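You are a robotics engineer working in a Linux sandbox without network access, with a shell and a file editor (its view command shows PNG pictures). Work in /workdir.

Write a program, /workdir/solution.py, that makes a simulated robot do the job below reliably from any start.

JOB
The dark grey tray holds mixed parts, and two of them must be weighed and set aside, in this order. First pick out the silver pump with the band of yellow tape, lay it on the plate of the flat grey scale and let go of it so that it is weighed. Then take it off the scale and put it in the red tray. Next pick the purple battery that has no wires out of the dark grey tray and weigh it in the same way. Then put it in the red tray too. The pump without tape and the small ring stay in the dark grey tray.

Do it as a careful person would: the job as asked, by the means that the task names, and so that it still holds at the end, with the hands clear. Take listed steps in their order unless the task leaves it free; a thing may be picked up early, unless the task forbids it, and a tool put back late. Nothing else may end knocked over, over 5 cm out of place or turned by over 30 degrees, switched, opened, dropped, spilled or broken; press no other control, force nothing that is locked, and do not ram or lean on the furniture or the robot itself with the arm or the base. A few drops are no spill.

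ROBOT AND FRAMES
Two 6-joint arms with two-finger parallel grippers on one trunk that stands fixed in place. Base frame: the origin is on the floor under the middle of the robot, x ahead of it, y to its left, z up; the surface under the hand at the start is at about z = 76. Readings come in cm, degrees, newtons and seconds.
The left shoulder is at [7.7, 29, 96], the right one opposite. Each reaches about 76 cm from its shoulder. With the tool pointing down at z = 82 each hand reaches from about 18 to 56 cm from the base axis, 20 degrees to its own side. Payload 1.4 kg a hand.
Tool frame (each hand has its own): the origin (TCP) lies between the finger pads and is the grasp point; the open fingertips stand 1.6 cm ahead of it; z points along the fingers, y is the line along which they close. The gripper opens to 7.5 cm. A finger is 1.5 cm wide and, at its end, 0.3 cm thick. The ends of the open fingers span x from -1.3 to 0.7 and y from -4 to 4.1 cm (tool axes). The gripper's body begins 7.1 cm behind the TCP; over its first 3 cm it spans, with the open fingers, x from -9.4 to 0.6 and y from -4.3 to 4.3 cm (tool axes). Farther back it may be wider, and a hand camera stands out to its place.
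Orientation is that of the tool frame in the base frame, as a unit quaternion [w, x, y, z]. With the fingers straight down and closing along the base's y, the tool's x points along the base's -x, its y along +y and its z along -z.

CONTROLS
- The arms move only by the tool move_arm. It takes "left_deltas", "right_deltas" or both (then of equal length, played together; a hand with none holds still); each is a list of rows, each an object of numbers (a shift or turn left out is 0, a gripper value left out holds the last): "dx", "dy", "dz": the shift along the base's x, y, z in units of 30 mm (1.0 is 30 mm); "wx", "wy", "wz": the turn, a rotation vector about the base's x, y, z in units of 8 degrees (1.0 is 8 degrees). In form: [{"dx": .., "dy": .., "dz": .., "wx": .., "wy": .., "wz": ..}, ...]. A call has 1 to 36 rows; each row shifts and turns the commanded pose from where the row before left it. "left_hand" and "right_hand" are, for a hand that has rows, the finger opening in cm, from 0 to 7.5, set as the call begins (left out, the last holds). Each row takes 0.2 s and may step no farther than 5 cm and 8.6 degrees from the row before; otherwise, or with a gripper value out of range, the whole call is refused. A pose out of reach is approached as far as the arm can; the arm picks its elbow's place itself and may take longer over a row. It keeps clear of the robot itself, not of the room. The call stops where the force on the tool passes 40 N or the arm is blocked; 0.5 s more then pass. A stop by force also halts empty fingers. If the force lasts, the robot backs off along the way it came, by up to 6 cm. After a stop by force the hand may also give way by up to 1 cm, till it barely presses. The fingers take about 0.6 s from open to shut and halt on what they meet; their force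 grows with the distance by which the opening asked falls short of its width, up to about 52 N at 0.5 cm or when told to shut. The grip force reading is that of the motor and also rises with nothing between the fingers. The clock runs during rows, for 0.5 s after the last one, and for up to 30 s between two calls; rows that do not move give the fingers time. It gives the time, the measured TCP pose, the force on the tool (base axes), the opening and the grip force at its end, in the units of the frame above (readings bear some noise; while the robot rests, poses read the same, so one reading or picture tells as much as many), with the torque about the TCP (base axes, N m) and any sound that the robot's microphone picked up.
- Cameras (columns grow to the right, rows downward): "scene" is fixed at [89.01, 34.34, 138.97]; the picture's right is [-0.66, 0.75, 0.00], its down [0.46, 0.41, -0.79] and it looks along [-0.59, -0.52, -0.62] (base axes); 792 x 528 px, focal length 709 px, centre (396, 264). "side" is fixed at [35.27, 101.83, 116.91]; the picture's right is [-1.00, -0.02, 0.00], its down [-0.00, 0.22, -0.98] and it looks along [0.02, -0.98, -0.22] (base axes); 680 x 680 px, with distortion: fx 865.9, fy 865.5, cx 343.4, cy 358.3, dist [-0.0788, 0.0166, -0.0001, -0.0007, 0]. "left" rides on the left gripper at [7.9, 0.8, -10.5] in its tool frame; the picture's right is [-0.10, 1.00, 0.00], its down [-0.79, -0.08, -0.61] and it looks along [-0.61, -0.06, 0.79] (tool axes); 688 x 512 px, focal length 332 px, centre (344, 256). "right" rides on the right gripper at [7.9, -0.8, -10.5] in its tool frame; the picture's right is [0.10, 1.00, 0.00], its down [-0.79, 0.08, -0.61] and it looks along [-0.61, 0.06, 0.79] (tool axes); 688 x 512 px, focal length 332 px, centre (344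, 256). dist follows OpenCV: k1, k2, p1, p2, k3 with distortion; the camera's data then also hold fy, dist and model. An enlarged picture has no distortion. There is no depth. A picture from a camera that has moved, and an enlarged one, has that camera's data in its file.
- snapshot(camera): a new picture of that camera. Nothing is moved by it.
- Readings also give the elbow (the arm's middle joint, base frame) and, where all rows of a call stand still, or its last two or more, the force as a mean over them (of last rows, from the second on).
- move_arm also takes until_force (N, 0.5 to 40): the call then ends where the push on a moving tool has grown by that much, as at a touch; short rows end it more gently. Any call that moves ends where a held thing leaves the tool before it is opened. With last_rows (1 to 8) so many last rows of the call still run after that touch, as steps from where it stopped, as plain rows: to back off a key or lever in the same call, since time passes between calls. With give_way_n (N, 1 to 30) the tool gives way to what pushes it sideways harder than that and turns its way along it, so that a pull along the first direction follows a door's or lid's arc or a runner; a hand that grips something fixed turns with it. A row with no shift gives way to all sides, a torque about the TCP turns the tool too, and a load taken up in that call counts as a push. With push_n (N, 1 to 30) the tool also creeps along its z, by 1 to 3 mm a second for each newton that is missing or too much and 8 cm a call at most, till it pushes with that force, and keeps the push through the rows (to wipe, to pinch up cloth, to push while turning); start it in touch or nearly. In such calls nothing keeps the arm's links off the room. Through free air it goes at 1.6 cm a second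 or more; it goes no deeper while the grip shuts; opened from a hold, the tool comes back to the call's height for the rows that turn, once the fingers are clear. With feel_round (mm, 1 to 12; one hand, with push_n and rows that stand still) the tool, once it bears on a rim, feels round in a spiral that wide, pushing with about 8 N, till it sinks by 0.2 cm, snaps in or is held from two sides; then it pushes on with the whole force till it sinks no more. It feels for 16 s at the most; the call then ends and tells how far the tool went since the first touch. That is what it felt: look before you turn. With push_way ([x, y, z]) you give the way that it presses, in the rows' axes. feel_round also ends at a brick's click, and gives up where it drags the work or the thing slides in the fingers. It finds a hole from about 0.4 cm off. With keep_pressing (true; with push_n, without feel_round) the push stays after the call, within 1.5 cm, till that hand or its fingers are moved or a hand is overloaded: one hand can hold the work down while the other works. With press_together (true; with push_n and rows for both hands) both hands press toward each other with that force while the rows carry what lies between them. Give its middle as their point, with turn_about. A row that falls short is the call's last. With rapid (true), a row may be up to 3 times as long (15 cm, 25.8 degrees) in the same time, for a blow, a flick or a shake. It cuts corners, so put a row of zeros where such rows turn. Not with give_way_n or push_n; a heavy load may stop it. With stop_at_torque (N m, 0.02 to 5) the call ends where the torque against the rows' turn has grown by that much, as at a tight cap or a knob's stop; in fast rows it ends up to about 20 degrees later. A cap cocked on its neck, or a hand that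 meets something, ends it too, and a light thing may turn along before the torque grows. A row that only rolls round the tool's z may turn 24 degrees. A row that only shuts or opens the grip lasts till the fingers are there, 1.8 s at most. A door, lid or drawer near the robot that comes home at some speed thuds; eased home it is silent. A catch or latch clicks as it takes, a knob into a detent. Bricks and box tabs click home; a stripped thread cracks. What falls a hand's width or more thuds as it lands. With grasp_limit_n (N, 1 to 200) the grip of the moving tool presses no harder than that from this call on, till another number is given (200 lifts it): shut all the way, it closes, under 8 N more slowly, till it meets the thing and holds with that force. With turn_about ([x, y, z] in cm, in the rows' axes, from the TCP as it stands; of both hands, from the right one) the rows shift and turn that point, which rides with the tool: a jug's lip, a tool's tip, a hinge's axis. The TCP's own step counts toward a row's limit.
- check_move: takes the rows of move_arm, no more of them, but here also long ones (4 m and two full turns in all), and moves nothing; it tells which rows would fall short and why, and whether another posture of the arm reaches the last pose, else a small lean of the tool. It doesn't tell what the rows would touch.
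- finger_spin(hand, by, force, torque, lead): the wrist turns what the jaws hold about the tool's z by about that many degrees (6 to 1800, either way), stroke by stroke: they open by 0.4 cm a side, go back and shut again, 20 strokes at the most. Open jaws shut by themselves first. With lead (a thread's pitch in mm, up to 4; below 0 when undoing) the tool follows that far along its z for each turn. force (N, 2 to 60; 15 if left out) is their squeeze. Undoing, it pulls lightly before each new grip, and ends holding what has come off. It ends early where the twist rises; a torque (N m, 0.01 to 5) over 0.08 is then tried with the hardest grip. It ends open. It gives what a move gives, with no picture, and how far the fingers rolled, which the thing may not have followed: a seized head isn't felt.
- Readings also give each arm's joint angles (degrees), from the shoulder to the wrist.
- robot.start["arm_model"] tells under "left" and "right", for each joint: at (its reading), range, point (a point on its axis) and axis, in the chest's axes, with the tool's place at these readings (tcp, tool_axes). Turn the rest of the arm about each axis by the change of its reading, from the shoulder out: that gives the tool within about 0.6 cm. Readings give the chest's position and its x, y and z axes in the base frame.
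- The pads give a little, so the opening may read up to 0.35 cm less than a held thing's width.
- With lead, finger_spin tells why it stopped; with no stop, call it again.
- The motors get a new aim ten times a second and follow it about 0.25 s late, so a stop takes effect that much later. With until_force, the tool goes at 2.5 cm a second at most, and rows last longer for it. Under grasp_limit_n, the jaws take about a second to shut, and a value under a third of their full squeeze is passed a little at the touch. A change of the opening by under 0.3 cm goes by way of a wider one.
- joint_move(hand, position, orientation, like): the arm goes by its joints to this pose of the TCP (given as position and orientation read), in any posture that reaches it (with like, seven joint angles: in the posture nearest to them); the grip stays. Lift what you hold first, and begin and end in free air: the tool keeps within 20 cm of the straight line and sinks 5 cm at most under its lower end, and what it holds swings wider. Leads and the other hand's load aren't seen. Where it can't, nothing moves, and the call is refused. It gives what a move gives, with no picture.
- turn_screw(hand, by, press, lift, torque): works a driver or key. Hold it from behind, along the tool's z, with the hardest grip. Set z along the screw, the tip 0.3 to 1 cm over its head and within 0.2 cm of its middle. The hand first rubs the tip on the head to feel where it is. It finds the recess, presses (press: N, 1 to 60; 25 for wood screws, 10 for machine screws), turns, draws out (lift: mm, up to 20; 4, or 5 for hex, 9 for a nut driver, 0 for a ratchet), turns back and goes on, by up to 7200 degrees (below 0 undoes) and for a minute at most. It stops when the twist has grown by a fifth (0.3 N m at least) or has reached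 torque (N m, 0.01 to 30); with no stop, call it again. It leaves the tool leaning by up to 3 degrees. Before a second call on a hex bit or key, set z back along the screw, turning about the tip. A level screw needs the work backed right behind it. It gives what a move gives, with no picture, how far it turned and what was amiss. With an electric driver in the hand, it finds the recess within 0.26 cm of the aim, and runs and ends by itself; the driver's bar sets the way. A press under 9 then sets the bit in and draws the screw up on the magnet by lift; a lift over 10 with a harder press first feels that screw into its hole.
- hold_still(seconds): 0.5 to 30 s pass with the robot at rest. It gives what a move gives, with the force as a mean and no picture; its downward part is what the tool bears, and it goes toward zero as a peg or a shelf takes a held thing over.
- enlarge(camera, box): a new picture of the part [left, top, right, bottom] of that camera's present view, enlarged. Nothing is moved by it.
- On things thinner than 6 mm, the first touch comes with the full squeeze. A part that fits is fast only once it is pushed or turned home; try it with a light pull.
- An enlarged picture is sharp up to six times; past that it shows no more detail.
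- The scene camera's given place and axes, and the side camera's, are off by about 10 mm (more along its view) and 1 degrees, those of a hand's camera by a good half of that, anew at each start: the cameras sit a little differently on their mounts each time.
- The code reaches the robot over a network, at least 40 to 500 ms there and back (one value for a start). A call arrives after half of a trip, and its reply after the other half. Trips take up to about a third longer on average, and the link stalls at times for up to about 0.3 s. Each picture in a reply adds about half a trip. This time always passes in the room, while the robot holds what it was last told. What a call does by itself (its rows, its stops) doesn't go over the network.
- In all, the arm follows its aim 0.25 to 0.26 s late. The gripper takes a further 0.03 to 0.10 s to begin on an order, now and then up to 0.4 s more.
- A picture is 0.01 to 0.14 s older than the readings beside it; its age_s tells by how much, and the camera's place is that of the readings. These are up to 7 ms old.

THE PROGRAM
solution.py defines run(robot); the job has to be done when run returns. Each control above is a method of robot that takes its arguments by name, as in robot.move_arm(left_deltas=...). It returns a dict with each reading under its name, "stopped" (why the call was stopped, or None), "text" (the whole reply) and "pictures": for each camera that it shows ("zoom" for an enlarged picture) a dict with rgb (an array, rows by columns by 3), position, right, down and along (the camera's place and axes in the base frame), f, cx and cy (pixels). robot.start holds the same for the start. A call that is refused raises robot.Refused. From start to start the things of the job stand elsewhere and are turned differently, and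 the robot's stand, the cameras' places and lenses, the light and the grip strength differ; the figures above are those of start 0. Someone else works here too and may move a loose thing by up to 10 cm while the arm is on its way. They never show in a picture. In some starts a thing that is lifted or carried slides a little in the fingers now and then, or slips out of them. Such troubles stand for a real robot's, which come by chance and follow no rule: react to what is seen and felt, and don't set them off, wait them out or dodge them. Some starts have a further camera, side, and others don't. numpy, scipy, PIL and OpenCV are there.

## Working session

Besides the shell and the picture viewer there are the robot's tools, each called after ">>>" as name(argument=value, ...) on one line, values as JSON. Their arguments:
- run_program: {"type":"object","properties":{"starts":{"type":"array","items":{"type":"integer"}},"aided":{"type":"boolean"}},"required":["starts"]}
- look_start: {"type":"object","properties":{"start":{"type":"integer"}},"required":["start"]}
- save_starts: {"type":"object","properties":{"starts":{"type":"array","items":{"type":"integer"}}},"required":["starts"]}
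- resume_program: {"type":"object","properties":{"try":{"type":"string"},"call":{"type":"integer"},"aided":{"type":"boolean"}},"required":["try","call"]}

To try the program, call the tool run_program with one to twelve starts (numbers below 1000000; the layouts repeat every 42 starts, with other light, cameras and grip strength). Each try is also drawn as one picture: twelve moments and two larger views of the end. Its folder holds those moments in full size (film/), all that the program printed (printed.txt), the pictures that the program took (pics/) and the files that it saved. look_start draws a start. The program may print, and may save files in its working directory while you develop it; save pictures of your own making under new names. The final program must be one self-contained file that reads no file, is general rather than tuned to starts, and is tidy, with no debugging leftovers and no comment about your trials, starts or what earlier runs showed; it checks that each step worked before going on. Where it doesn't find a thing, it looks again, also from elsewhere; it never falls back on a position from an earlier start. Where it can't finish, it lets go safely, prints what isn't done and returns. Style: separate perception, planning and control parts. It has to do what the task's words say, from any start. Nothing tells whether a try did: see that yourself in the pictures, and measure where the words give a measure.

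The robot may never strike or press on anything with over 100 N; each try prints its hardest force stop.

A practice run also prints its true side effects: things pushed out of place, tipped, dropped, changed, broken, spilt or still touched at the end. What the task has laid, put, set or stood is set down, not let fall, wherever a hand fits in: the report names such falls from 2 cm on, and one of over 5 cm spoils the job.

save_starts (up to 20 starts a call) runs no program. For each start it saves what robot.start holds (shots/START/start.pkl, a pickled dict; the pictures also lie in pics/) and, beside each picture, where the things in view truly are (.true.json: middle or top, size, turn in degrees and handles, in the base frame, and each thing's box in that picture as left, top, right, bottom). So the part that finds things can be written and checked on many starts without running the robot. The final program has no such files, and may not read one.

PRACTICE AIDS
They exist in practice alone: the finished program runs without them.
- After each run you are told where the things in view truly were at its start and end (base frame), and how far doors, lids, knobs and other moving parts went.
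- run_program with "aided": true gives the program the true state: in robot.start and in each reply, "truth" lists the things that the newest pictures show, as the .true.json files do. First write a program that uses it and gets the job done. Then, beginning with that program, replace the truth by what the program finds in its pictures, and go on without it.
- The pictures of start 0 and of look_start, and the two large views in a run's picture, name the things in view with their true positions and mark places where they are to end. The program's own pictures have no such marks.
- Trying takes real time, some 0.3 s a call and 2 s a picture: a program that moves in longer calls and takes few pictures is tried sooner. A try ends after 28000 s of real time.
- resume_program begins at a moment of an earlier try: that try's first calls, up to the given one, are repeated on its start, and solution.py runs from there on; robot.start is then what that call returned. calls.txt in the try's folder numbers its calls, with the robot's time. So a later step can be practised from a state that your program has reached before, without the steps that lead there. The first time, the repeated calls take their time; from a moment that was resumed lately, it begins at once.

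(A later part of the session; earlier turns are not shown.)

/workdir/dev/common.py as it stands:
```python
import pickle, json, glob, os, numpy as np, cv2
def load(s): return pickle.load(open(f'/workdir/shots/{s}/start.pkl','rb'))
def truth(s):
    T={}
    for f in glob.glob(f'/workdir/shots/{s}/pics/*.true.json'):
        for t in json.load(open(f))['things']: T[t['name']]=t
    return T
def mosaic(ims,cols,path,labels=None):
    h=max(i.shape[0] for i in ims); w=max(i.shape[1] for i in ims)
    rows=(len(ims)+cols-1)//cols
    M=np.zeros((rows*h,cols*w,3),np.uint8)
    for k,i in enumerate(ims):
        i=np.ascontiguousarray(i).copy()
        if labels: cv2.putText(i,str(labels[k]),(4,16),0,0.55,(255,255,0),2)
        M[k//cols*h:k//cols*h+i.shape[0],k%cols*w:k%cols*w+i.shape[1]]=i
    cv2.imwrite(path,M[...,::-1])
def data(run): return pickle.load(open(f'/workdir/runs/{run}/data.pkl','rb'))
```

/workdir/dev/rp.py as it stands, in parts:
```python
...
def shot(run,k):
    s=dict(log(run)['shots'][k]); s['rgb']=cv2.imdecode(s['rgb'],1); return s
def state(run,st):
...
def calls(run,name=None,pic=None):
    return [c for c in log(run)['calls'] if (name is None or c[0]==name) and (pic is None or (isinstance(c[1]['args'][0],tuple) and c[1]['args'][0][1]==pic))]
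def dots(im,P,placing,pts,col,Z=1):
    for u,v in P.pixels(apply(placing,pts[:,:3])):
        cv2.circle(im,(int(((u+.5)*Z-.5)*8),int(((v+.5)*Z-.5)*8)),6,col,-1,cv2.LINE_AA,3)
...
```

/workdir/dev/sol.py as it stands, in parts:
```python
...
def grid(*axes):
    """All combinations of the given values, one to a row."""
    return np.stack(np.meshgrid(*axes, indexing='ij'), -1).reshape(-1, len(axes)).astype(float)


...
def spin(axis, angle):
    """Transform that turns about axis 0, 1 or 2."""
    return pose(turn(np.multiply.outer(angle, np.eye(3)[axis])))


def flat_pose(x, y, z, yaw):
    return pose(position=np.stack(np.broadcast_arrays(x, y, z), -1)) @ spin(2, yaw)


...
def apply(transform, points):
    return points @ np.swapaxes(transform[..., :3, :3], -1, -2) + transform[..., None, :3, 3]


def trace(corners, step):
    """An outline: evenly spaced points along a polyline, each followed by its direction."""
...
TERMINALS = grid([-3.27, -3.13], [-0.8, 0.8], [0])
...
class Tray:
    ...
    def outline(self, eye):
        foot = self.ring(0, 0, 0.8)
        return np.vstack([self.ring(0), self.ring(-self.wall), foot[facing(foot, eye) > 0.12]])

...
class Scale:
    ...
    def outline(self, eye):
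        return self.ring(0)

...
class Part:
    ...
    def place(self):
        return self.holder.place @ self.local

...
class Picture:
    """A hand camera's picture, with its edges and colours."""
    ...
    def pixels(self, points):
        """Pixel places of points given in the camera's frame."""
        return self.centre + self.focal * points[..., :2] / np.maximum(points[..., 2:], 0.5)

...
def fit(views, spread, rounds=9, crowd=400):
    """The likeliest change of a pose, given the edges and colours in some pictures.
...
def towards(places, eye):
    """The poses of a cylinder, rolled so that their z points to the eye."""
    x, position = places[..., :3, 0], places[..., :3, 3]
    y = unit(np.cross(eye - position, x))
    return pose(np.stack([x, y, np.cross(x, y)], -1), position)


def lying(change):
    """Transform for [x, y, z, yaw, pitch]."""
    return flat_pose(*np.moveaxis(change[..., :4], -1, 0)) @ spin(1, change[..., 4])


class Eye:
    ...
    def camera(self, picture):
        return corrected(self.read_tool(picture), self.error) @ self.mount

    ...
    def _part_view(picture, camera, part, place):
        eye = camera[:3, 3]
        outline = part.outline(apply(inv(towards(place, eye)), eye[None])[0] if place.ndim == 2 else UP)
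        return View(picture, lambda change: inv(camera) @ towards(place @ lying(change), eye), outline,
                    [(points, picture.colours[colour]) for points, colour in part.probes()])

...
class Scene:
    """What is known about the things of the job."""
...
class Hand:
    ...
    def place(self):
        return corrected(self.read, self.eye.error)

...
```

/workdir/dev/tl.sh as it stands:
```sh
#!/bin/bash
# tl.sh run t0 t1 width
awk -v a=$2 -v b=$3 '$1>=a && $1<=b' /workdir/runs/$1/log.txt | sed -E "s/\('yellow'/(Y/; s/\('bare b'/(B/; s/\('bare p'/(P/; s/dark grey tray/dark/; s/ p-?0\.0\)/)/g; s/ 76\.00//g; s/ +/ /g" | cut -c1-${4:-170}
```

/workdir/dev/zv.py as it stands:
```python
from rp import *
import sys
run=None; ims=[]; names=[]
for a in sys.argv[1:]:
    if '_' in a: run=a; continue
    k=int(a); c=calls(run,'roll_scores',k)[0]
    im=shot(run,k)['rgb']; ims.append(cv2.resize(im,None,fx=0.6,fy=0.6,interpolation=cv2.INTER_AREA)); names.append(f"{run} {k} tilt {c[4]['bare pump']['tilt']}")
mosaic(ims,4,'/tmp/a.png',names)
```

>>> run_program(starts=[71,7,51,43,44,47,48,55], aided=true)

```text
start 71: the program ran to its end; ended at 359 s after 235 calls; force stops 0; side effects: none; picture: runs/028_start71/film.png
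truly, at the start (base frame, cm): yellow-taped pump middle [50.0, 9.5, 77.5], turned -4.0 degrees; bench scale pan top [59.8, -5.0, 77.8], turned -90.0 degrees; reject tray middle [48.9, -26.0, 78.0], turned 125.0 degrees; bare battery cell middle [55.4, 11.9, 77.0], turned -89.0 degrees; bench scale tare button middle [49.4, -10.5, 77.9], slid to -0.0 (shut 0.0, open 0.2); bench scale middle [58.0, -5.0, 76.9], turned -90.0 degrees; tester vent valve middle [62.6, 46.3, 80.9], turned to 0.0 degrees (shut 0.0, open 90.0); pump tray middle [50.0, 12.0, 78.0], turned -90.0 degrees; tester run button middle [62.6, 51.7, 80.2], slid to -0.0 (shut 0.0, open 0.3); bare pump middle [49.4, 14.6, 77.5], turned 0.0 degrees
truly, at the end (base frame, cm): yellow-taped pump middle [48.4, -24.9, 77.5], turned 35.0 degrees; bench scale pan top [59.8, -5.0, 77.8], turned -90.0 degrees; reject tray middle [48.9, -26.0, 78.0], turned 125.0 degrees; bare battery cell middle [48.5, -29.1, 77.0], turned -145.0 degrees; bare pump middle [49.4, 14.6, 77.5], turned 0.0 degrees; pump tray middle [50.0, 12.0, 78.0], turned -90.0 degrees; charger power switch middle [62.6, 25.0, 80.5], turned to 0.0 degrees (shut 0.0, open 90.0); bench scale tare button middle [49.4, -10.5, 77.9], slid to -0.0 (shut 0.0, open 0.2); spare bottle collar middle [55.6, 16.1, 77.1], turned -90.0 degrees
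truly, parts that move: bench scale tare button slides from 0 (shut) to 2 (open) mm: -0 at the start, -0 to -0 on the way, -0 at the end; tester vent valve turns from 0 (shut) to 90 (open) degrees: 0 at the start, 0 to 0 on the way, 0 at the end; tester run button slides from 0 (shut) to 3 (open) mm: -0 at the start, -0 to -0 on the way, -0 at the end; charger power switch turns from 0 (shut) to 90 (open) degrees: 0 at the start, 0 to 0 on the way, 0 at the end; charger contact slide slides from 0 (shut) to 16 (open) mm: 16 at the start, 16 to 16 on the way, 16 at the end
Trying anew with the taped pump: stopped in row 14 (right hand): the held thing left the tool; the commanded pose is now the measured one
it is not where it was

start 7: the program crashed; ended at 41 s after 19 calls; force stops 0; side effects: none; picture: runs/028_start7/film.png
truly, at the start (base frame, cm): yellow-taped pump middle [28.6, 35.0, 77.5], turned 41.0 degrees; bench scale pan top [45.8, 31.7, 77.8], turned -45.0 degrees; reject tray middle [41.6, 2.2, 78.0], turned -178.0 degrees; bare battery cell middle [30.8, 40.5, 77.0], turned -44.0 degrees; bare pump middle [24.6, 38.2, 77.5], turned 45.0 degrees; pump tray middle [26.9, 36.8, 78.0], turned -45.0 degrees; spare bottle collar middle [27.9, 43.6, 77.1], turned -45.0 degrees; bench scale tare button middle [42.4, 20.4, 77.9], slid to -0.0 (shut 0.0, open 0.2); bench scale middle [44.5, 30.4, 76.9], turned -45.0 degrees; charger power switch middle [26.6, 54.9, 80.5], turned to 0.0 degrees (shut 0.0, open 90.0); black cell lead middle [48.5, 49.4, 76.3]; laid-out set's battery cell middle [51.9, 46.9, 76.7], turned 135.0 degrees; red cell lead middle [46.9, 52.9, 76.4]; charger contact slide middle [25.0, 65.5, 81.4], slid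 to 1.6 (shut 0.0, open 1.6); black motor lead middle [47.4, 55.7, 76.9]; laid-out set's pump middle [53.7, 50.9, 77.2], turned -45.0 degrees
truly, at the end (base frame, cm): yellow-taped pump middle [28.6, 35.0, 77.5], turned 41.0 degrees; bench scale pan top [45.8, 31.7, 77.8], turned -45.0 degrees; reject tray middle [41.6, 2.2, 78.0], turned -178.0 degrees; bare battery cell middle [30.8, 40.5, 77.0], turned -44.0 degrees; bare pump middle [24.6, 38.2, 77.5], turned 45.0 degrees; pump tray middle [26.9, 36.8, 78.0], turned -45.0 degrees; spare bottle collar middle [27.9, 43.6, 77.1], turned -45.0 degrees; charger power switch middle [26.6, 54.9, 80.5], turned to 0.0 degrees (shut 0.0, open 90.0); bench scale middle [44.5, 30.4, 76.9], turned -45.0 degrees; bench scale tare button middle [42.4, 20.4, 77.9], slid to -0.0 (shut 0.0, open 0.2); charger contact slide middle [25.0, 65.5, 81.4], slid to 1.6 (shut 0.0, open 1.6); black cell lead middle [48.5, 49.4, 76.3]; red cell lead middle [46.9, 52.9, 76.4]; laid-out set's battery cell middle [51.9, 46.9, 76.7], turned 135.0 degrees; black motor lead middle [47.4, 55.7, 76.9]; laid-out set's switch panel middle [44.9, 59.0, 76.4], turned 45.0 degrees
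truly, parts that move: bench scale tare button slides from 0 (shut) to 2 (open) mm: -0 at the start, -0 to -0 on the way, -0 at the end; charger power switch turns from 0 (shut) to 90 (open) degrees: 0 at the start, 0 to 0 on the way, 0 at the end; charger contact slide slides from 0 (shut) to 16 (open) mm: 16 at the start, 16 to 16 on the way, 16 at the end
Traceback (most recent call last):
  File "solution.py", line 1773, in run
    _run(_R(robot))
    ~~~~^^^^^^^^^^^
  File "solution.py", line 1654, in _exp
    job.locate(sc.parts[0]); job.see_bystander(); home = B.local.copy(); job.measure_roll(B)
                                                                         ~~~~~~~~~~~~~~~~^^^
  File "solution.py", line 1715, in f
    r = o(self, *a, **k)
  File "solution.py", line 1592, in measure_roll
    picture = self.look_at(pump.place[:3, 3], Tray.viewing_distance, 30 * side, way)
  File "solution.py", line 1757, in f
    return o(self, *a, **k)
  File "solution.py", line 1335, in look_at
    hand.travel(tool, None if hand.load else WIDE_OPEN)
    ~~~~~~~~~~~^^^^^^^^^^^^^^^^^^^^^^^^^^^^^^^^^^^^^^^^
  File "solution.py", line 1219, in travel
    self.follow(self.arm.path(self.command, self.aim(target), level, 2.2 if self.load else 3.2), opening)
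    ~~~~~~~~~~~^^^^^^^^^^^^^^^^^^^^^^^^^^^^^^^^^^^^^^^^^^^^^^^^^^^^^^^^^^^^^^^^^^^^^^^^^^^^^^^^^^^^^^^^^^
  File "solution.py", line 1715, in f
    r = o(self, *a, **k)
  File "solution.py", line 1715, in f
    r = o(self, *a, **k)
  File "solution.py", line 1214, in follow
    raise Setback('the arm fell short')
<run_path>.Setback: the arm fell short

start 51: the program ran to its end; ended at 328 s after 200 calls; force stops 0; side effects: none; picture: runs/028_start51/film.png
truly, at the start (base frame, cm): yellow-taped pump middle [45.0, 14.5, 77.5], turned -4.0 degrees; bench scale pan top [54.8, 0.0, 77.8], turned -90.0 degrees; reject tray middle [48.7, -21.3, 78.0], turned 141.0 degrees; bare battery cell middle [50.4, 16.9, 77.0], turned -89.0 degrees; bench scale tare button middle [44.4, -5.5, 77.9], slid to -0.0 (shut 0.0, open 0.2); bench scale middle [53.0, 0.0, 76.9], turned -90.0 degrees; tester vent valve middle [57.6, 51.3, 80.9], turned to 0.0 degrees (shut 0.0, open 90.0); tester run button middle [57.6, 56.7, 80.2], slid to -0.0 (shut 0.0, open 0.3); pump tray middle [45.0, 17.0, 78.0], turned -90.0 degrees; bare pump middle [44.4, 19.6, 77.5], turned 0.0 degrees; charger power switch middle [57.6, 30.0, 80.5], turned to 0.0 degrees (shut 0.0, open 90.0); spare bottle collar middle [50.6, 21.1, 77.1], turned -90.0 degrees; charger contact slide middle [64.0, 38.6, 81.4], slid to 1.6 (shut 0.0, open 1.6)
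truly, at the end (base frame, cm): yellow-taped pump middle [48.7, -20.6, 77.5], turned 51.0 degrees; bench scale pan top [54.8, 0.0, 77.8], turned -90.0 degrees; reject tray middle [48.7, -21.3, 78.0], turned 142.0 degrees; bare battery cell middle [49.0, -25.0, 77.0], turned -129.0 degrees; bare pump middle [44.4, 19.6, 77.5], turned 0.0 degrees; pump tray middle [45.0, 17.0, 78.0], turned -90.0 degrees; charger power switch middle [57.6, 30.0, 80.5], turned to 0.0 degrees (shut 0.0, open 90.0); tester vent valve middle [57.6, 51.3, 80.9], turned to 0.0 degrees (shut 0.0, open 90.0); spare bottle collar middle [50.6, 21.1, 77.1], turned -90.0 degrees; tester run button middle [57.6, 56.7, 80.2], slid to -0.0 (shut 0.0, open 0.3); charger contact slide middle [64.0, 38.6, 81.4], slid to 1.6 (shut 0.0, open 1.6); bench scale tare button middle [44.4, -5.5, 77.9], slid to -0.0 (shut 0.0, open 0.2)
truly, parts that move: bench scale tare button slides from 0 (shut) to 2 (open) mm: -0 at the start, -0 to -0 on the way, -0 at the end; tester vent valve turns from 0 (shut) to 90 (open) degrees: 0 at the start, 0 to 0 on the way, 0 at the end; tester run button slides from 0 (shut) to 3 (open) mm: -0 at the start, -0 to -0 on the way, -0 at the end; charger power switch turns from 0 (shut) to 90 (open) degrees: 0 at the start, 0 to 0 on the way, 0 at the end; charger contact slide slides from 0 (shut) to 16 (open) mm: 16 at the start, 16 to 16 on the way, 16 at the end
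it is not where it was

start 43: the program ran to its end; ended at 48 s after 23 calls; force stops 0; side effects: none; picture: runs/028_start43/film.png
truly, at the start (base frame, cm): yellow-taped pump middle [45.0, 4.5, 77.5], turned -4.0 degrees; bench scale pan top [54.8, -10.0, 77.8], turned -90.0 degrees; reject tray middle [50.3, -40.9, 78.0], turned 50.0 degrees; bare battery cell middle [50.4, 6.9, 77.0], turned -89.0 degrees; bench scale tare button middle [44.4, -15.5, 77.9], slid to -0.0 (shut 0.0, open 0.2); bench scale middle [53.0, -10.0, 76.9], turned -90.0 degrees; tester vent valve middle [57.6, 41.3, 80.9], turned to 0.0 degrees (shut 0.0, open 90.0); tester run button middle [57.6, 46.7, 80.2], slid to -0.0 (shut 0.0, open 0.3); pump tray middle [45.0, 7.0, 78.0], turned -90.0 degrees; bare pump middle [44.4, 9.6, 77.5], turned 0.0 degrees; spare bottle collar middle [50.6, 11.1, 77.1], turned -90.0 degrees; charger power switch middle [57.6, 20.0, 80.5], turned to 0.0 degrees (shut 0.0, open 90.0); charger contact slide middle [64.0, 28.6, 81.4], slid to 1.6 (shut 0.0, open 1.6); tester clamp slide middle [65.2, 56.4, 81.9], slid to 2.0 (shut 0.0, open 2.0)
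truly, at the end (base frame, cm): yellow-taped pump middle [45.0, 4.5, 77.5], turned -4.0 degrees; bench scale pan top [54.8, -10.0, 77.8], turned -90.0 degrees; reject tray middle [50.3, -40.9, 78.0], turned 50.0 degrees; bare battery cell middle [50.4, 6.9, 77.0], turned -89.0 degrees; tester vent valve middle [57.6, 41.3, 80.9], turned to 0.0 degrees (shut 0.0, open 90.0); tester run button middle [57.6, 46.7, 80.2], slid to -0.0 (shut 0.0, open 0.3); bench scale tare button middle [44.4, -15.5, 77.9], slid to -0.0 (shut 0.0, open 0.2); bare pump middle [44.4, 9.6, 77.5], turned 0.0 degrees; charger power switch middle [57.6, 20.0, 80.5], turned to 0.0 degrees (shut 0.0, open 90.0); charger contact slide middle [64.0, 28.6, 81.4], slid to 1.6 (shut 0.0, open 1.6); spare bottle collar middle [50.6, 11.1, 77.1], turned -90.0 degrees; tester clamp slide middle [65.2, 56.4, 81.9], slid to 2.0 (shut 0.0, open 2.0); pump tray middle [45.0, 7.0, 78.0], turned -90.0 degrees
truly, parts that move: bench scale tare button slides from 0 (shut) to 2 (open) mm: -0 at the start, -0 to -0 on the way, -0 at the end; tester vent valve turns from 0 (shut) to 90 (open) degrees: 0 at the start, 0 to 0 on the way, 0 at the end; tester run button slides from 0 (shut) to 3 (open) mm: -0 at the start, -0 to -0 on the way, -0 at the end; charger power switch turns from 0 (shut) to 90 (open) degrees: 0 at the start, 0 to 0 on the way, 0 at the end; charger contact slide slides from 0 (shut) to 16 (open) mm: 16 at the start, 16 to 16 on the way, 16 at the end; tester clamp slide slides from 0 (shut) to 20 (open) mm: 20 at the start, 20 to 20 on the way, 20 at the end; counter zero button slides from 0 (shut) to 3 (open) mm: -0 at the start, -0 to -0 on the way, -0 at the end; red stop button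 slides from 0 (shut) to 3 (open) mm: -0 at the start, -0 to -0 on the way, -0 at the end

start 44: the program ran to its end; ended at 45 s after 23 calls; force stops 0; side effects: none; picture: runs/028_start44/film.png
truly, at the start (base frame, cm): yellow-taped pump middle [40.0, 14.5, 77.5], turned -4.0 degrees; bench scale pan top [49.8, 0.0, 77.8], turned -90.0 degrees; reject tray middle [28.1, -16.5, 78.0], turned 1.0 degrees; bare battery cell middle [45.4, 16.9, 77.0], turned -89.0 degrees; bare pump middle [39.4, 19.6, 77.5], turned 0.0 degrees; bench scale tare button middle [39.4, -5.5, 77.9], slid to -0.0 (shut 0.0, open 0.2); pump tray middle [40.0, 17.0, 78.0], turned -90.0 degrees; spare bottle collar middle [45.6, 21.1, 77.1], turned -90.0 degrees; bench scale middle [48.0, 0.0, 76.9], turned -90.0 degrees; charger power switch middle [52.6, 30.0, 80.5], turned to 0.0 degrees (shut 0.0, open 90.0); laid-out set's intake weight middle [64.9, -10.8, 76.7], turned 90.0 degrees; charger contact slide middle [59.0, 38.6, 81.4], slid to 1.6 (shut 0.0, open 1.6); intake tube middle [65.7, -5.7, 76.8]; black cell lead middle [64.2, 10.6, 76.3]; red cell lead middle [65.6, 14.2, 76.4]; laid-out set's battery cell middle [64.9, 6.5, 76.7], turned 90.0 degrees
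truly, at the end (base frame, cm): yellow-taped pump middle [40.0, 14.5, 77.5], turned -4.0 degrees; bench scale pan top [49.8, 0.0, 77.8], turned -90.0 degrees; reject tray middle [28.1, -16.5, 78.0], turned 1.0 degrees; bare battery cell middle [45.4, 16.9, 77.0], turned -89.0 degrees; bare pump middle [39.4, 19.6, 77.5], turned 0.0 degrees; charger power switch middle [52.6, 30.0, 80.5], turned to 0.0 degrees (shut 0.0, open 90.0); spare bottle collar middle [45.6, 21.1, 77.1], turned -90.0 degrees; pump tray middle [40.0, 17.0, 78.0], turned -90.0 degrees; bench scale tare button middle [39.4, -5.5, 77.9], slid to -0.0 (shut 0.0, open 0.2); lowest housing shell middle [58.8, -58.9, 76.9], turned -130.0 degrees
truly, parts that move: bench scale tare button slides from 0 (shut) to 2 (open) mm: -0 at the start, -0 to -0 on the way, -0 at the end; charger power switch turns from 0 (shut) to 90 (open) degrees: 0 at the start, 0 to 0 on the way, 0 at the end; charger contact slide slides from 0 (shut) to 16 (open) mm: 16 at the start, 16 to 16 on the way, 16 at the end; tester vent valve turns from 0 (shut) to 90 (open) degrees: 0 at the start, 0 to 0 on the way, 0 at the end; tester run button slides from 0 (shut) to 3 (open) mm: -0 at the start, -0 to -0 on the way, -0 at the end

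start 47: the program ran to its end; ended at 66 s after 28 calls; force stops 0; side effects: none; picture: runs/028_start47/film.png
truly, at the start (base frame, cm): yellow-taped pump middle [50.0, 9.5, 77.5], turned -4.0 degrees; bench scale pan top [59.8, -5.0, 77.8], turned -90.0 degrees; reject tray middle [56.8, -29.0, 78.0], turned 61.0 degrees; bare battery cell middle [55.4, 11.9, 77.0], turned -89.0 degrees; bench scale tare button middle [49.4, -10.5, 77.9], slid to -0.0 (shut 0.0, open 0.2); bench scale middle [58.0, -5.0, 76.9], turned -90.0 degrees; tester vent valve middle [62.6, 46.3, 80.9], turned to 0.0 degrees (shut 0.0, open 90.0); tester run button middle [62.6, 51.7, 80.2], slid to -0.0 (shut 0.0, open 0.3); pump tray middle [50.0, 12.0, 78.0], turned -90.0 degrees; bare pump middle [49.4, 14.6, 77.5], turned 0.0 degrees
truly, at the end (base frame, cm): yellow-taped pump middle [50.0, 9.5, 77.5], turned -4.0 degrees; bench scale pan top [59.8, -5.0, 77.8], turned -90.0 degrees; reject tray middle [56.8, -29.0, 78.0], turned 61.0 degrees; bare battery cell middle [55.4, 11.9, 77.0], turned -89.0 degrees; tester vent valve middle [62.6, 46.3, 80.9], turned to 0.0 degrees (shut 0.0, open 90.0); bare pump middle [49.4, 14.6, 77.5], turned 0.0 degrees; tester run button middle [62.6, 51.7, 80.2], slid to -0.0 (shut 0.0, open 0.3); pump tray middle [50.0, 12.0, 78.0], turned -90.0 degrees; charger power switch middle [62.6, 25.0, 80.5], turned to 0.0 degrees (shut 0.0, open 90.0); bench scale tare button middle [49.4, -10.5, 77.9], slid to -0.0 (shut 0.0, open 0.2); spare bottle collar middle [55.6, 16.1, 77.1], turned -90.0 degrees
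truly, parts that move: bench scale tare button slides from 0 (shut) to 2 (open) mm: -0 at the start, -0 to -0 on the way, -0 at the end; tester vent valve turns from 0 (shut) to 90 (open) degrees: 0 at the start, 0 to 0 on the way, 0 at the end; tester run button slides from 0 (shut) to 3 (open) mm: -0 at the start, -0 to -0 on the way, -0 at the end; charger power switch turns from 0 (shut) to 90 (open) degrees: 0 at the start, 0 to 0 on the way, 0 at the end; counter zero button slides from 0 (shut) to 3 (open) mm: -0 at the start, -0 to -0 on the way, -0 at the end; red stop button slides from 0 (shut) to 3 (open) mm: -0 at the start, -0 to -0 on the way, -0 at the end; green start button slides from 0 (shut) to 3 (open) mm: -0 at the start, -0 to -0 on the way, -0 at the end; charger contact slide slides from 0 (shut) to 16 (open) mm: 16 at the start, 16 to 16 on the way, 16 at the end

start 48: the program ran to its end; ended at 56 s after 23 calls; force stops 0; side effects: none; picture: runs/028_start48/film.png
truly, at the start (base frame, cm): yellow-taped pump middle [45.0, 14.5, 77.5], turned -4.0 degrees; bench scale pan top [54.8, 0.0, 77.8], turned -90.0 degrees; reject tray middle [57.7, -18.5, 78.0], turned -67.0 degrees; bare battery cell middle [50.4, 16.9, 77.0], turned -89.0 degrees; bare pump middle [44.4, 19.6, 77.5], turned 0.0 degrees; pump tray middle [45.0, 17.0, 78.0], turned -90.0 degrees; spare bottle collar middle [50.6, 21.1, 77.1], turned -90.0 degrees; bench scale tare button middle [44.4, -5.5, 77.9], slid to -0.0 (shut 0.0, open 0.2); bench scale middle [53.0, 0.0, 76.9], turned -90.0 degrees; charger power switch middle [57.6, 30.0, 80.5], turned to 0.0 degrees (shut 0.0, open 90.0); charger contact slide middle [64.0, 38.6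, 81.4], slid to 1.6 (shut 0.0, open 1.6)
truly, at the end (base frame, cm): yellow-taped pump middle [45.0, 14.5, 77.5], turned -4.0 degrees; bench scale pan top [54.8, 0.0, 77.8], turned -90.0 degrees; reject tray middle [57.7, -18.5, 78.0], turned -67.0 degrees; bare battery cell middle [50.4, 16.9, 77.0], turned -89.0 degrees; bare pump middle [44.4, 19.6, 77.5], turned 0.0 degrees; tester vent valve middle [57.6, 51.3, 80.9], turned to 0.0 degrees (shut 0.0, open 90.0); pump tray middle [45.0, 17.0, 78.0], turned -90.0 degrees; charger power switch middle [57.6, 30.0, 80.5], turned to 0.0 degrees (shut 0.0, open 90.0); spare bottle collar middle [50.6, 21.1, 77.1], turned -90.0 degrees; tester run button middle [57.6, 56.7, 80.2], slid to -0.0 (shut 0.0, open 0.3); charger contact slide middle [64.0, 38.6, 81.4], slid to 1.6 (shut 0.0, open 1.6); bench scale tare button middle [44.4, -5.5, 77.9], slid to -0.0 (shut 0.0, open 0.2)
truly, parts that move: bench scale tare button slides from 0 (shut) to 2 (open) mm: -0 at the start, -0 to -0 on the way, -0 at the end; charger power switch turns from 0 (shut) to 90 (open) degrees: 0 at the start, 0 to 0 on the way, 0 at the end; charger contact slide slides from 0 (shut) to 16 (open) mm: 16 at the start, 16 to 16 on the way, 16 at the end; tester vent valve turns from 0 (shut) to 90 (open) degrees: 0 at the start, 0 to 0 on the way, 0 at the end; tester run button slides from 0 (shut) to 3 (open) mm: -0 at the start, -0 to -0 on the way, -0 at the end; green start button slides from 0 (shut) to 3 (open) mm: -0 at the start, -0 to -0 on the way, -0 at the end; red stop button slides from 0 (shut) to 3 (open) mm: -0 at the start, -0 to -0 on the way, -0 at the end; line mains switch turns from 0 (shut) to 90 (open) degrees: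 90 at the start, 90 to 90 on the way, 90 at the end

start 55: the program ran to its end; ended at 55 s after 23 calls; force stops 0; side effects: none; picture: runs/028_start55/film.png
truly, at the start (base frame, cm): yellow-taped pump middle [50.0, 9.5, 77.5], turned -4.0 degrees; bench scale pan top [59.8, -5.0, 77.8], turned -90.0 degrees; reject tray middle [49.8, -27.0, 78.0], turned -14.0 degrees; bare battery cell middle [55.4, 11.9, 77.0], turned -89.0 degrees; bare pump middle [49.4, 14.6, 77.5], turned 0.0 degrees; pump tray middle [50.0, 12.0, 78.0], turned -90.0 degrees; bench scale tare button middle [49.4, -10.5, 77.9], slid to -0.0 (shut 0.0, open 0.2); spare bottle collar middle [55.6, 16.1, 77.1], turned -90.0 degrees; bench scale middle [58.0, -5.0, 76.9], turned -90.0 degrees; charger power switch middle [62.6, 25.0, 80.5], turned to 0.0 degrees (shut 0.0, open 90.0)
truly, at the end (base frame, cm): yellow-taped pump middle [50.0, 9.5, 77.5], turned -4.0 degrees; bench scale pan top [59.8, -5.0, 77.8], turned -90.0 degrees; reject tray middle [49.8, -27.0, 78.0], turned -14.0 degrees; bare battery cell middle [55.4, 11.9, 77.0], turned -89.0 degrees; bare pump middle [49.4, 14.6, 77.5], turned 0.0 degrees; pump tray middle [50.0, 12.0, 78.0], turned -90.0 degrees; charger power switch middle [62.6, 25.0, 80.5], turned to 0.0 degrees (shut 0.0, open 90.0); bench scale tare button middle [49.4, -10.5, 77.9], slid to -0.0 (shut 0.0, open 0.2); spare bottle collar middle [55.6, 16.1, 77.1], turned -90.0 degrees
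truly, parts that move: bench scale tare button slides from 0 (shut) to 2 (open) mm: -0 at the start, -0 to -0 on the way, -0 at the end; charger power switch turns from 0 (shut) to 90 (open) degrees: 0 at the start, 0 to 0 on the way, 0 at the end; tester vent valve turns from 0 (shut) to 90 (open) degrees: 0 at the start, 0 to 0 on the way, 0 at the end; tester run button slides from 0 (shut) to 3 (open) mm: -0 at the start, -0 to -0 on the way, -0 at the end; charger contact slide slides from 0 (shut) to 16 (open) mm: 16 at the start, 16 to 16 on the way, 16 at the end
```

```bash
cd /workdir/dev; ./tl.sh 028_start7 30 42 330 | tail -32 | grep -E "TEXT|look_at|#"; echo; awk '/PLAN regrasp/{f=1} f' ../runs/028_start51/log.txt | head -14 | cut -c1-200;  grep -E "ROLL|roll_sc" ../runs/028_start*/log.txt | cut -c9-100
```

```text
 32.6 #14 l 1 [27.88 37.27 89.35 yaw17.8 roll0.2 pitch-5.3] lag [-0.2 0.16 -0.1 0.15 0.3 0.38] w7.49 g0 F [ 1. 1. -1.]
 32.6 > look_at [23.58 36.98 77.5 ] 24.0 30 [ 0.11 0.51 -0.85]
 37.7 #16 l 7 [22.73 35.34 89.61 yaw61.2 roll-0.0 pitch9.8] lag [ 0.22 -0.05 0.23 -0.23 0.09 -0.49] w7.49 g0 F [ 3. -0. 1.]
 37.7 #18 enlarge TEXT ['2.69 times; it has an f, cx and cy of its own']
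 37.7 > look_at [23.58 36.93 77.5 ] 24.0 -30 [ 0.51 0.08 -0.85]
 40.7 #19 move_arm TEXT ["left hand out of reach, approached as far as the arm can: row 4 (row 4: the arm would meet the robot's body; short by 0.2 cm and 4.0 degrees)"]

 282.6 PLAN regrasp 30 ('left', '[0.00 0.15 1.43 yaw-0.0 roll-6.0 pitch-0.0]', '[-2.03 1.99 2.81 yaw0.1 roll24.0 pitch-0.1]', '(-2.03 2.57 1.49 y0.1 p-0.1)') 0.3s
 286.8 #172 l 6 [43.11 20.21 86.36 yaw-0.3 roll-6.0 pitch0.9] lag [-0.02 -0.06  0.23  0.04 -0.96 -0.47] w3.38 g0 F [-4.  1. -0.]
 286.8   track pic52 dark grey tray True 77/95/79 (45.12 16.88 76.00 y0.9 p0.0) TRUE (45.00 17.00 76.00 y0.0 p0.0) err [0.   0.   0.01 0.61 2.93 0.  ] 0.5s
 286.8   track_part pic52 True 63/78/100 (-1.99 2.58 1.50 y-0.8 p-0.2) TRUE (-1.89 2.60 1.50 y0.0 p0.0)
 286.8 > nudge [43.09 20.05 83.43 yaw0.2 roll-6.0 pitch-0.2]
 289.9 #174 l 5 [43.49 20.03 83.85 yaw0.1 roll-6.2 pitch0.2] lag [ 0.39 -0.07  0.67 -0.52 -1.2  -0.28] w3.38 g0 F [0. 1. 2.]
 289.9   track pic53 dark grey tray True 89/95/73 (45.07 16.69 76.00 y0.7 p0.0) TRUE (45.00 17.00 76.00 y0.0 p0.0) err [0.   0.   0.04 0.44 2.97 0.  ] 0.6s
 289.9   track_part pic53 True 66/81/100 (-2.07 2.71 1.50 y-2.8 p-0.2) TRUE (-1.89 2.60 1.50 y0.0 p0.0)
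 289.9 > nudge [42.98 19.78 81.39 yaw-2.1 roll-6.0 pitch-0.2]
 293.0 #176 l 4 [42.87 19.84 81.34 yaw-1.9 roll-5.9 pitch-0.5] lag [ 0.29 -0.01  0.62 -0.39 -0.87  0.34] w3.38 g0 F [ 1.  1. -0.]
 293.0   track pic54 dark grey tray True 91/83/66 (45.02 16.56 76.00 y0.5 p0.0) TRUE (45.00 17.00 76.00 y0.0 p0.0) err [0.   0.   0.02 0.32 2.9  0.  ] 0.6s
 293.0   track_part pic54 True 68/75/100 (-2.03 2.57 1.50 y-0.9 p-0.2) TRUE (-1.89 2.60 1.50 y0.0 p0.0)
 293.0 > nudge [42.98 19.50 81.32 yaw-0.4 roll-6.0 pitch-0.2]
 295.7 #178 l 2 [42.75 19.62 81.09 yaw-0.6 roll-5.9 pitch-0.9] lag [ 0.06  0.13  0.38 -0.32 -0.24 -0.34] w3.38 g0 F [-4.  1.  0.]
028_start43/log.txt:  39.1   roll_scores pic10 74/71/100 10.0 2.04 TRUE 0
028_start43/log.txt:  43.4   roll_scores pic12 72/70/100 12.0 2.08 TRUE 0
028_start43/log.txt:  43.4 ROLL 12.0 TRUE 0
028_start44/log.txt:  37.1   roll_scores pic10 67/78/100 12.0 2.15 TRUE 0
028_start44/log.txt:  41.0   roll_scores pic12 75/71/100 -36.0 1.85 TRUE 0
028_start44/log.txt:  41.0 ROLL 10.0 TRUE 0
028_start47/log.txt:  49.7   roll_scores pic12 58/75/100 -146.0 0.15 TRUE 0
028_start47/log.txt:  59.4   roll_scores pic14 64/77/100 130.0 0.55 TRUE 0
028_start47/log.txt:  59.4 ROLL 130.0 TRUE 0
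028_start48/log.txt:  45.5   roll_scores pic10 74/76/100 12.0 1.90 TRUE 0
028_start48/log.txt:  50.7   roll_scores pic12 75/77/100 18.0 1.63 TRUE 0
028_start48/log.txt:  50.7 ROLL 12.0 TRUE 0
028_start51/log.txt:  58.0   roll_scores pic13 71/79/100 16.0 2.26 TRUE 0
028_start51/log.txt:  62.8   roll_scores pic15 70/71/100 -4.0 2.01 TRUE 0
028_start51/log.txt:  62.8 ROLL 6.0 TRUE 0
028_start51/log.txt: 277.7   roll_scores pic49 64/75/100 -2.0 2.00 TRUE 0
028_start51/log.txt: 282.6   roll_scores pic51 66/68/100 0.0 2.32 TRUE 0
028_start51/log.txt: 282.6 ROLL 0.0 TRUE 0
028_start51/log.txt: 318.7   roll_scores pic59 71/76/100 18.0 2.21 TRUE 0
028_start51/log.txt: 323.4   roll_scores pic61 68/73/100 -2.0 2.14 TRUE 0
028_start51/log.txt: 323.4 ROLL 2.0 TRUE 0
028_start55/log.txt:  44.0   roll_scores pic10 71/73/100 -4.0 2.07 TRUE 0
028_start55/log.txt:  49.1   roll_scores pic12 75/74/100 -36.0 1.69 TRUE 0
028_start55/log.txt:  49.1 ROLL -2.0 TRUE 0
028_start7/log.txt:  37.7   roll_scores pic10 66/75/100 0.0 1.83 TRUE 0
028_start71/log.txt:  38.7   roll_scores pic10 79/75/100 10.0 2.23 TRUE 0
028_start71/log.txt:  43.4   roll_scores pic12 67/72/100 0.0 2.18 TRUE 0
028_start71/log.txt:  43.4 ROLL 0.0 TRUE 0
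028_start71/log.txt: 304.2   roll_scores pic55 65/74/100 6.0 2.14 TRUE 0
028_start71/log.txt: 309.0   roll_scores pic57 71/70/100 0.0 2.25 TRUE 0
028_start71/log.txt: 309.0 ROLL 0.0 TRUE 0
028_start71/log.txt: 348.7   roll_scores pic66 66/75/100 8.0 2.24 TRUE 0
028_start71/log.txt: 353.6   roll_scores pic68 72/71/100 0.0 2.12 TRUE 0
028_start71/log.txt: 353.6 ROLL 0.0 TRUE 0
```

```bash
cd /workdir/dev; grep -E "track_part|sweep" ../runs/028_start51/log.txt | tail -7 | cut -c1-130; grep -E "track_part|sweep" ../runs/028_start71/log.txt | tail -7 | cut -c1-130; grep -E "track_part" ../runs/027_start0/log.txt | tail -30 | awk '{printf "%s:%s ", $4,$5}'; echo; grep -E "track|sweep|detect" ../runs/028_start47/log.txt | tail -9 | cut -c1-190;  python3 zv.py 028_start47 12 14 028_start43 10 12 028_start44 10 12 028_start55 10 12 028_start48 10 12 028_start51 59 61
```

```text
 272.1   sweep pic47 True 73/82/100 62/78/100 78/84/100 ('(-2.02 2.58 1.49 y-0.7 p-0.1)', 'TRUE (-1.89 2.60 1.50 y0.0 p0.0)')
 286.8   track_part pic52 True 63/78/100 (-1.99 2.58 1.50 y-0.8 p-0.2) TRUE (-1.89 2.60 1.50 y0.0 p0.0)
 289.9   track_part pic53 True 66/81/100 (-2.07 2.71 1.50 y-2.8 p-0.2) TRUE (-1.89 2.60 1.50 y0.0 p0.0)
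 293.0   track_part pic54 True 68/75/100 (-2.03 2.57 1.50 y-0.9 p-0.2) TRUE (-1.89 2.60 1.50 y0.0 p0.0)
 295.7   track_part pic55 True 67/74/100 (-2.03 2.62 1.50 y0.6 p-0.3) TRUE (-1.89 2.60 1.50 y0.0 p0.0)
 305.2   track_part pic56 False 87/65/100 (-2.03 2.62 1.50 y0.6 p-0.3) TRUE (-1.89 2.60 1.50 y0.0 p0.0)
 313.0   sweep pic57 True 71/79/100 58/77/100 71/83/100 ('(-2.01 2.62 1.49 y0.7 p-0.1)', 'TRUE (-1.89 2.60 1.50 y0.0 p0.0)')
 313.6   track_part pic58 True 55/80/100 (2.05 -2.59 1.50 y179.3 p-0.1) TRUE (1.89 -2.60 1.50 y-180.0 p0.0)
 316.9   track_part pic59 True 66/78/100 (2.05 -2.58 1.50 y179.1 p-0.1) TRUE (1.89 -2.60 1.50 y-180.0 p0.0)
 319.8   track_part pic60 True 66/75/100 (2.05 -2.56 1.50 y179.1 p-0.1) TRUE (1.89 -2.60 1.50 y-180.0 p0.0)
 322.5   track_part pic61 True 67/76/100 (2.04 -2.57 1.50 y179.2 p-0.2) TRUE (1.89 -2.60 1.50 y-180.0 p0.0)
 325.1   track_part pic62 True 64/75/100 (2.04 -2.56 1.50 y178.8 p-0.3) TRUE (1.89 -2.60 1.50 y-180.0 p0.0)
 335.6   track_part pic63 False 68/64/100 (2.04 -2.56 1.50 y178.8 p-0.3) TRUE (1.89 -2.60 1.50 y-180.0 p0.0)
 343.4   sweep pic64 True 67/79/100 54/76/100 71/80/100 ('(2.02 -2.64 1.49 y-179.4 p-0.1)', 'TRUE (1.89 -2.60 1.50 y-180.0 p0.0)')
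True:74/75/100 True:82/69/100 True:76/85/100 True:79/83/100 True:72/75/100 True:85/69/100 True:77/75/94 True:80/77/89 True:80/78/80 True:84/80/70 True:68/79/100 True:72/79/100 True:80/75/100 True:74/66/100 True:70/85/100 True:67/84/100 True:72/76/100 True:83/68/100 True:78/78/98 True:79/78/90 True:80/80/81 True:82/78/75 True:63/82/100 True:72/80/100 True:78/77/100 True:76/68/100 True:73/83/100 True:79/82/100 True:73/75/100 True:87/71/100 
  24.3   detect pic6 scale True 98/99/83 83/77/70 70/78/52 (58.48 -6.19 76.00 y-2.1 p0.0) TRUE (58.00 -5.00 76.00 y0.0 p0.0) err [ 0.    0.    0.29 -2.96 -2.67  0.  ] 1.5s
  28.6   detect pic7 scale True 98/98/88 58/74/96 61/76/77 (57.97 -5.72 76.00 y-2.2 p0.0) TRUE (58.00 -5.00 76.00 y0.0 p0.0) err [ 0.    0.    0.19 -2.18 -3.    0.  ] 1.6s
  37.8   detect pic8 dark grey tray True 92/93/89 42/70/82 54/50/68 (50.16 12.27 76.00 y-2.4 p0.0) TRUE (50.00 12.00 76.00 y0.0 p0.0) err [ 0.    0.    0.18  1.35 -2.29  0.  ] 1.4s
  40.7   detect pic9 dark grey tray True 91/93/93 40/77/80 60/50/66 (50.16 12.45 76.00 y-2.2 p0.0) TRUE (50.00 12.00 76.00 y0.0 p0.0) err [ 0.    0.    0.14  1.44 -2.38  0.  ] 1.6s
  40.7   detect_part pic9 taped pump 72/100/100 48/86/76 64/100/100 ('dark grey tray', '(-1.45 -2.37 1.50 y-3.8 p-0.0)', 'TRUE (-1.29 -2.41 1.50 y-4.0 p0.0)') 0.6s
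  44.3   detect pic10 dark grey tray True 92/93/93 44/74/81 63/50/66 (50.17 12.46 76.00 y-2.2 p0.0) TRUE (50.00 12.00 76.00 y0.0 p0.0) err [ 0.    0.    0.14  1.45 -2.42  0.  ] 1.4s
  44.3   sweep pic10 True 59/84/100 63/81/100 66/85/100 ('(-2.00 2.58 1.50 y179.2 p0.0)', 'TRUE (-1.89 2.60 1.50 y0.0 p0.0)')
  49.7   track pic11 dark grey tray True 85/70/81 (50.19 12.15 76.00 y-2.0 p0.0) TRUE (50.00 12.00 76.00 y0.0 p0.0) err [ 0.    0.    0.14  1.59 -2.44  0.  ] 0.5s
  59.4   track pic13 dark grey tray True 91/75/92 (49.97 11.24 76.00 y-1.4 p0.0) TRUE (50.00 12.00 76.00 y0.0 p0.0) err [ 0.    0.    0.04 -0.74 -4.52  0.  ] 0.6s
```

View /tmp/a.png

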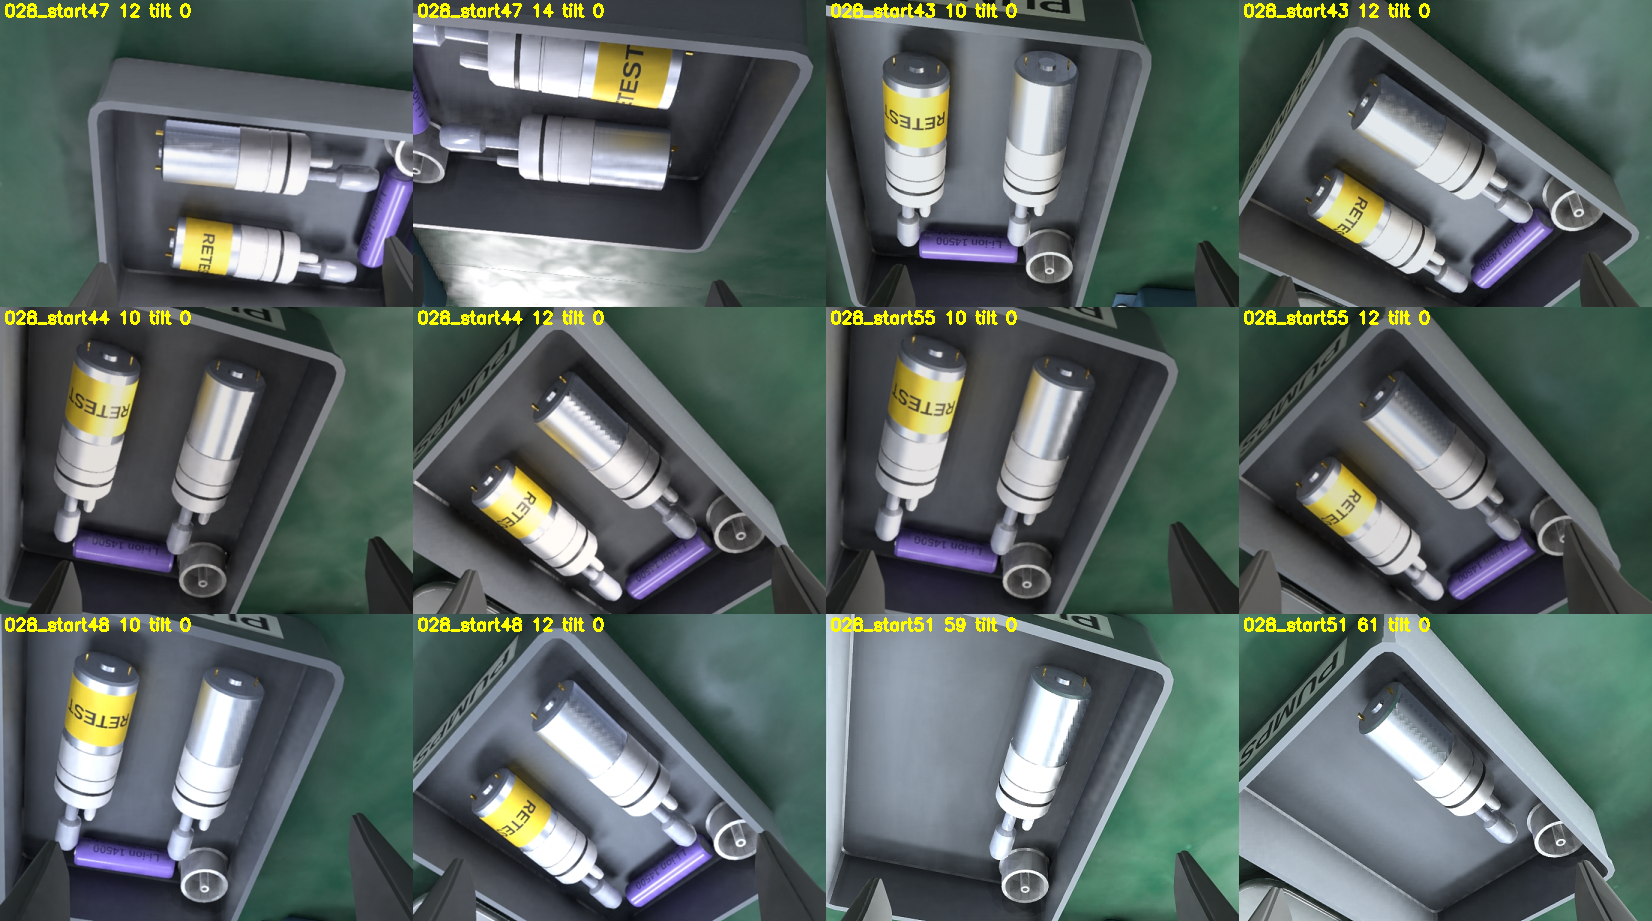

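```bash
cd /workdir/dev; cat > rl3.py <<'E'
from rp import *
import glob,pickle
D=[]
for r in sorted(glob.glob('/workdir/runs/027_*')+glob.glob('/workdir/runs/028_*')+glob.glob('/workdir/runs/029_*')):
    run=r.split('/')[-1]
    for c in calls(run,'roll_scores'):
        e,(P,B)=state(run,c[1]); t=c[4]['bare pump']['tilt']
        if run=='027_start29' and t>100: t=-t
        if run=='027_start29' and P.k>100: continue
        if run=='028_start47': B.local=B.local@spin(2,180)
        cam=e.camera(P); res=fit([e._part_view(P,cam,B,B.place)],[0.3,0.3,0.3,3,1])
        D.append((run,P.k,t,inv(cam)@B.place@lying(res.change),inv(cam)@B.place,shot(run,P.k)))
pickle.dump(D,open('/tmp/rolls.pkl','wb')); print(len(D))
E
python3 rl3.py; cat > rl4.py <<'E'
from rp import *
import pickle,sys
D=pickle.load(open('/tmp/rolls.pkl','rb'))
SP=eval(open('/tmp/sp.txt').read())
ims=[];names=[]
for i in map(int,sys.argv[1:]):
    run,k,t,pl,_,sh=D[i]; P=Picture(sh); Z=3; im=cv2.resize(sh['rgb'],None,fx=Z,fy=Z,interpolation=cv2.INTER_CUBIC); R=pl@spin(0,t); B=Scene().bystander
    T=towards(pl,np.zeros(3)); dots(im,P,T,B.outline(inv(T)[:3,3]),(0,255,0),Z)
    for y,z,r,st in SP:
        sides=np.vstack([trace(grid(st,[s],[0]),0.1) for s in (-r,r)]); dots(im,P,towards(R@flat_pose(0,y,z,0),np.zeros(3)),sides,(255,0,0),Z)
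    dots(im,P,R,TERMINALS,(255,0,0),Z)
    for x in (-3.1,4.3):
        c=(P.pixels(apply(pl,np.array([[x,0,0.]])))[0]*Z).astype(int); big=cv2.copyMakeBorder(im,300,300,300,300,0)
        ims.append(big[c[1]+300-190:c[1]+300+190,c[0]+300-190:c[0]+300+190].copy()); names.append(f'{i} {t}')
mosaic(ims,4,'/tmp/a.png',names)
E
echo "[(-0.25,0.15,0.47,(4.7,5.6)),(-0.25,0.15,0.27,(3.4,4.2)),(0.5,0.42,0.24,(3.2,3.9))]" > /tmp/sp.txt
python3 -c "
import pickle
for i,d in enumerate(pickle.load(open('/tmp/rolls.pkl','rb'))): print(i,d[0][4:],d[1],d[2],end=' | ')"; python3 rl4.py 40 41 44 45 8 9
```

```text
83
0 start0 10 0 | 1 start0 12 0 | 2 start0 45 0 | 3 start0 47 0 | 4 start0 53 0 | 5 start0 55 0 | 6 start0 61 105 | 7 start0 63 105 | 8 start0 73 60 | 9 start0 75 60 | 10 start0 85 30 | 11 start0 87 30 | 12 start0 97 0 | 13 start0 99 0 | 14 start0 109 60 | 15 start0 111 60 | 16 start0 121 30 | 17 start0 123 30 | 18 start0 133 0 | 19 start0 135 0 | 20 start0 145 90 | 21 start0 147 90 | 22 start0 157 60 | 23 start0 159 60 | 24 start29 11 0 | 25 start29 13 0 | 26 start29 46 0 | 27 start29 48 0 | 28 start29 66 -131 | 29 start29 68 -131 | 30 start29 77 -131 | 31 start29 79 -131 | 32 start29 87 -131 | 33 start29 89 -131 | 34 start29 97 -131 | 35 start29 99 -131 | 36 start49 10 0 | 37 start49 12 0 | 38 start49 47 0 | 39 start49 49 0 | 40 start49 52 0 | 41 start49 54 0 | 42 start49 57 0 | 43 start49 59 0 | 44 start49 62 0 | 45 start49 64 0 | 46 start49 67 0 | 47 start49 69 0 | 48 start49 72 0 | 49 start49 74 0 | 50 start49 77 0 | 51 start49 79 0 | 52 start49 82 0 | 53 start49 84 0 | 54 start49 87 0 | 55 start49 89 0 | 56 start49 92 0 | 57 start49 94 0 | 58 start49 97 0 | 59 start49 99 0 | 60 start43 10 0 | 61 start43 12 0 | 62 start44 10 0 | 63 start44 12 0 | 64 start47 12 0 | 65 start47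 14 0 | 66 start48 10 0 | 67 start48 12 0 | 68 start51 13 0 | 69 start51 15 0 | 70 start51 49 0 | 71 start51 51 0 | 72 start51 59 0 | 73 start51 61 0 | 74 start55 10 0 | 75 start55 12 0 | 76 start7 10 0 | 77 start71 10 0 | 78 start71 12 0 | 79 start71 55 0 | 80 start71 57 0 | 81 start71 66 0 | 82 start71 68 0 | Traceback (most recent call last):
  File "/workdir/dev/rl4.py", line 15, in <module>
    mosaic(ims,4,'/tmp/a.png',names)
    ~~~~~~^^^^^^^^^^^^^^^^^^^^^^^^^^
  File "/workdir/dev/common.py", line 14, in mosaic
    if labels: cv2.putText(i,str(labels[k]),(4,16),0,0.55,(255,255,0),2)
               ~~~~~~~~~~~^^^^^^^^^^^^^^^^^^^^^^^^^^^^^^^^^^^^^^^^^^^^^^
cv2.error: OpenCV(4.12.0) :-1: error: (-5:Bad argument) in function 'putText'
> Overload resolution failed:
>  - Layout of the output array img is incompatible with cv::Mat
>  - Expected Ptr<cv::UMat> for argument 'img'
```

```bash
cd /workdir/dev; sed -i 's/big=cv2.copyMakeBorder(im,300,300,300,300,0)/big=cv2.copyMakeBorder(im,600,600,600,600,0)/; s/c\[1\]+300-190:c\[1\]+300+190,c\[0\]+300-190:c\[0\]+300+190/c[1]+600-190:c[1]+600+190,c[0]+600-190:c[0]+600+190/' rl4.py; python3 rl4.py 60 61 63 72 8 20
```

```text
(no output)
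```

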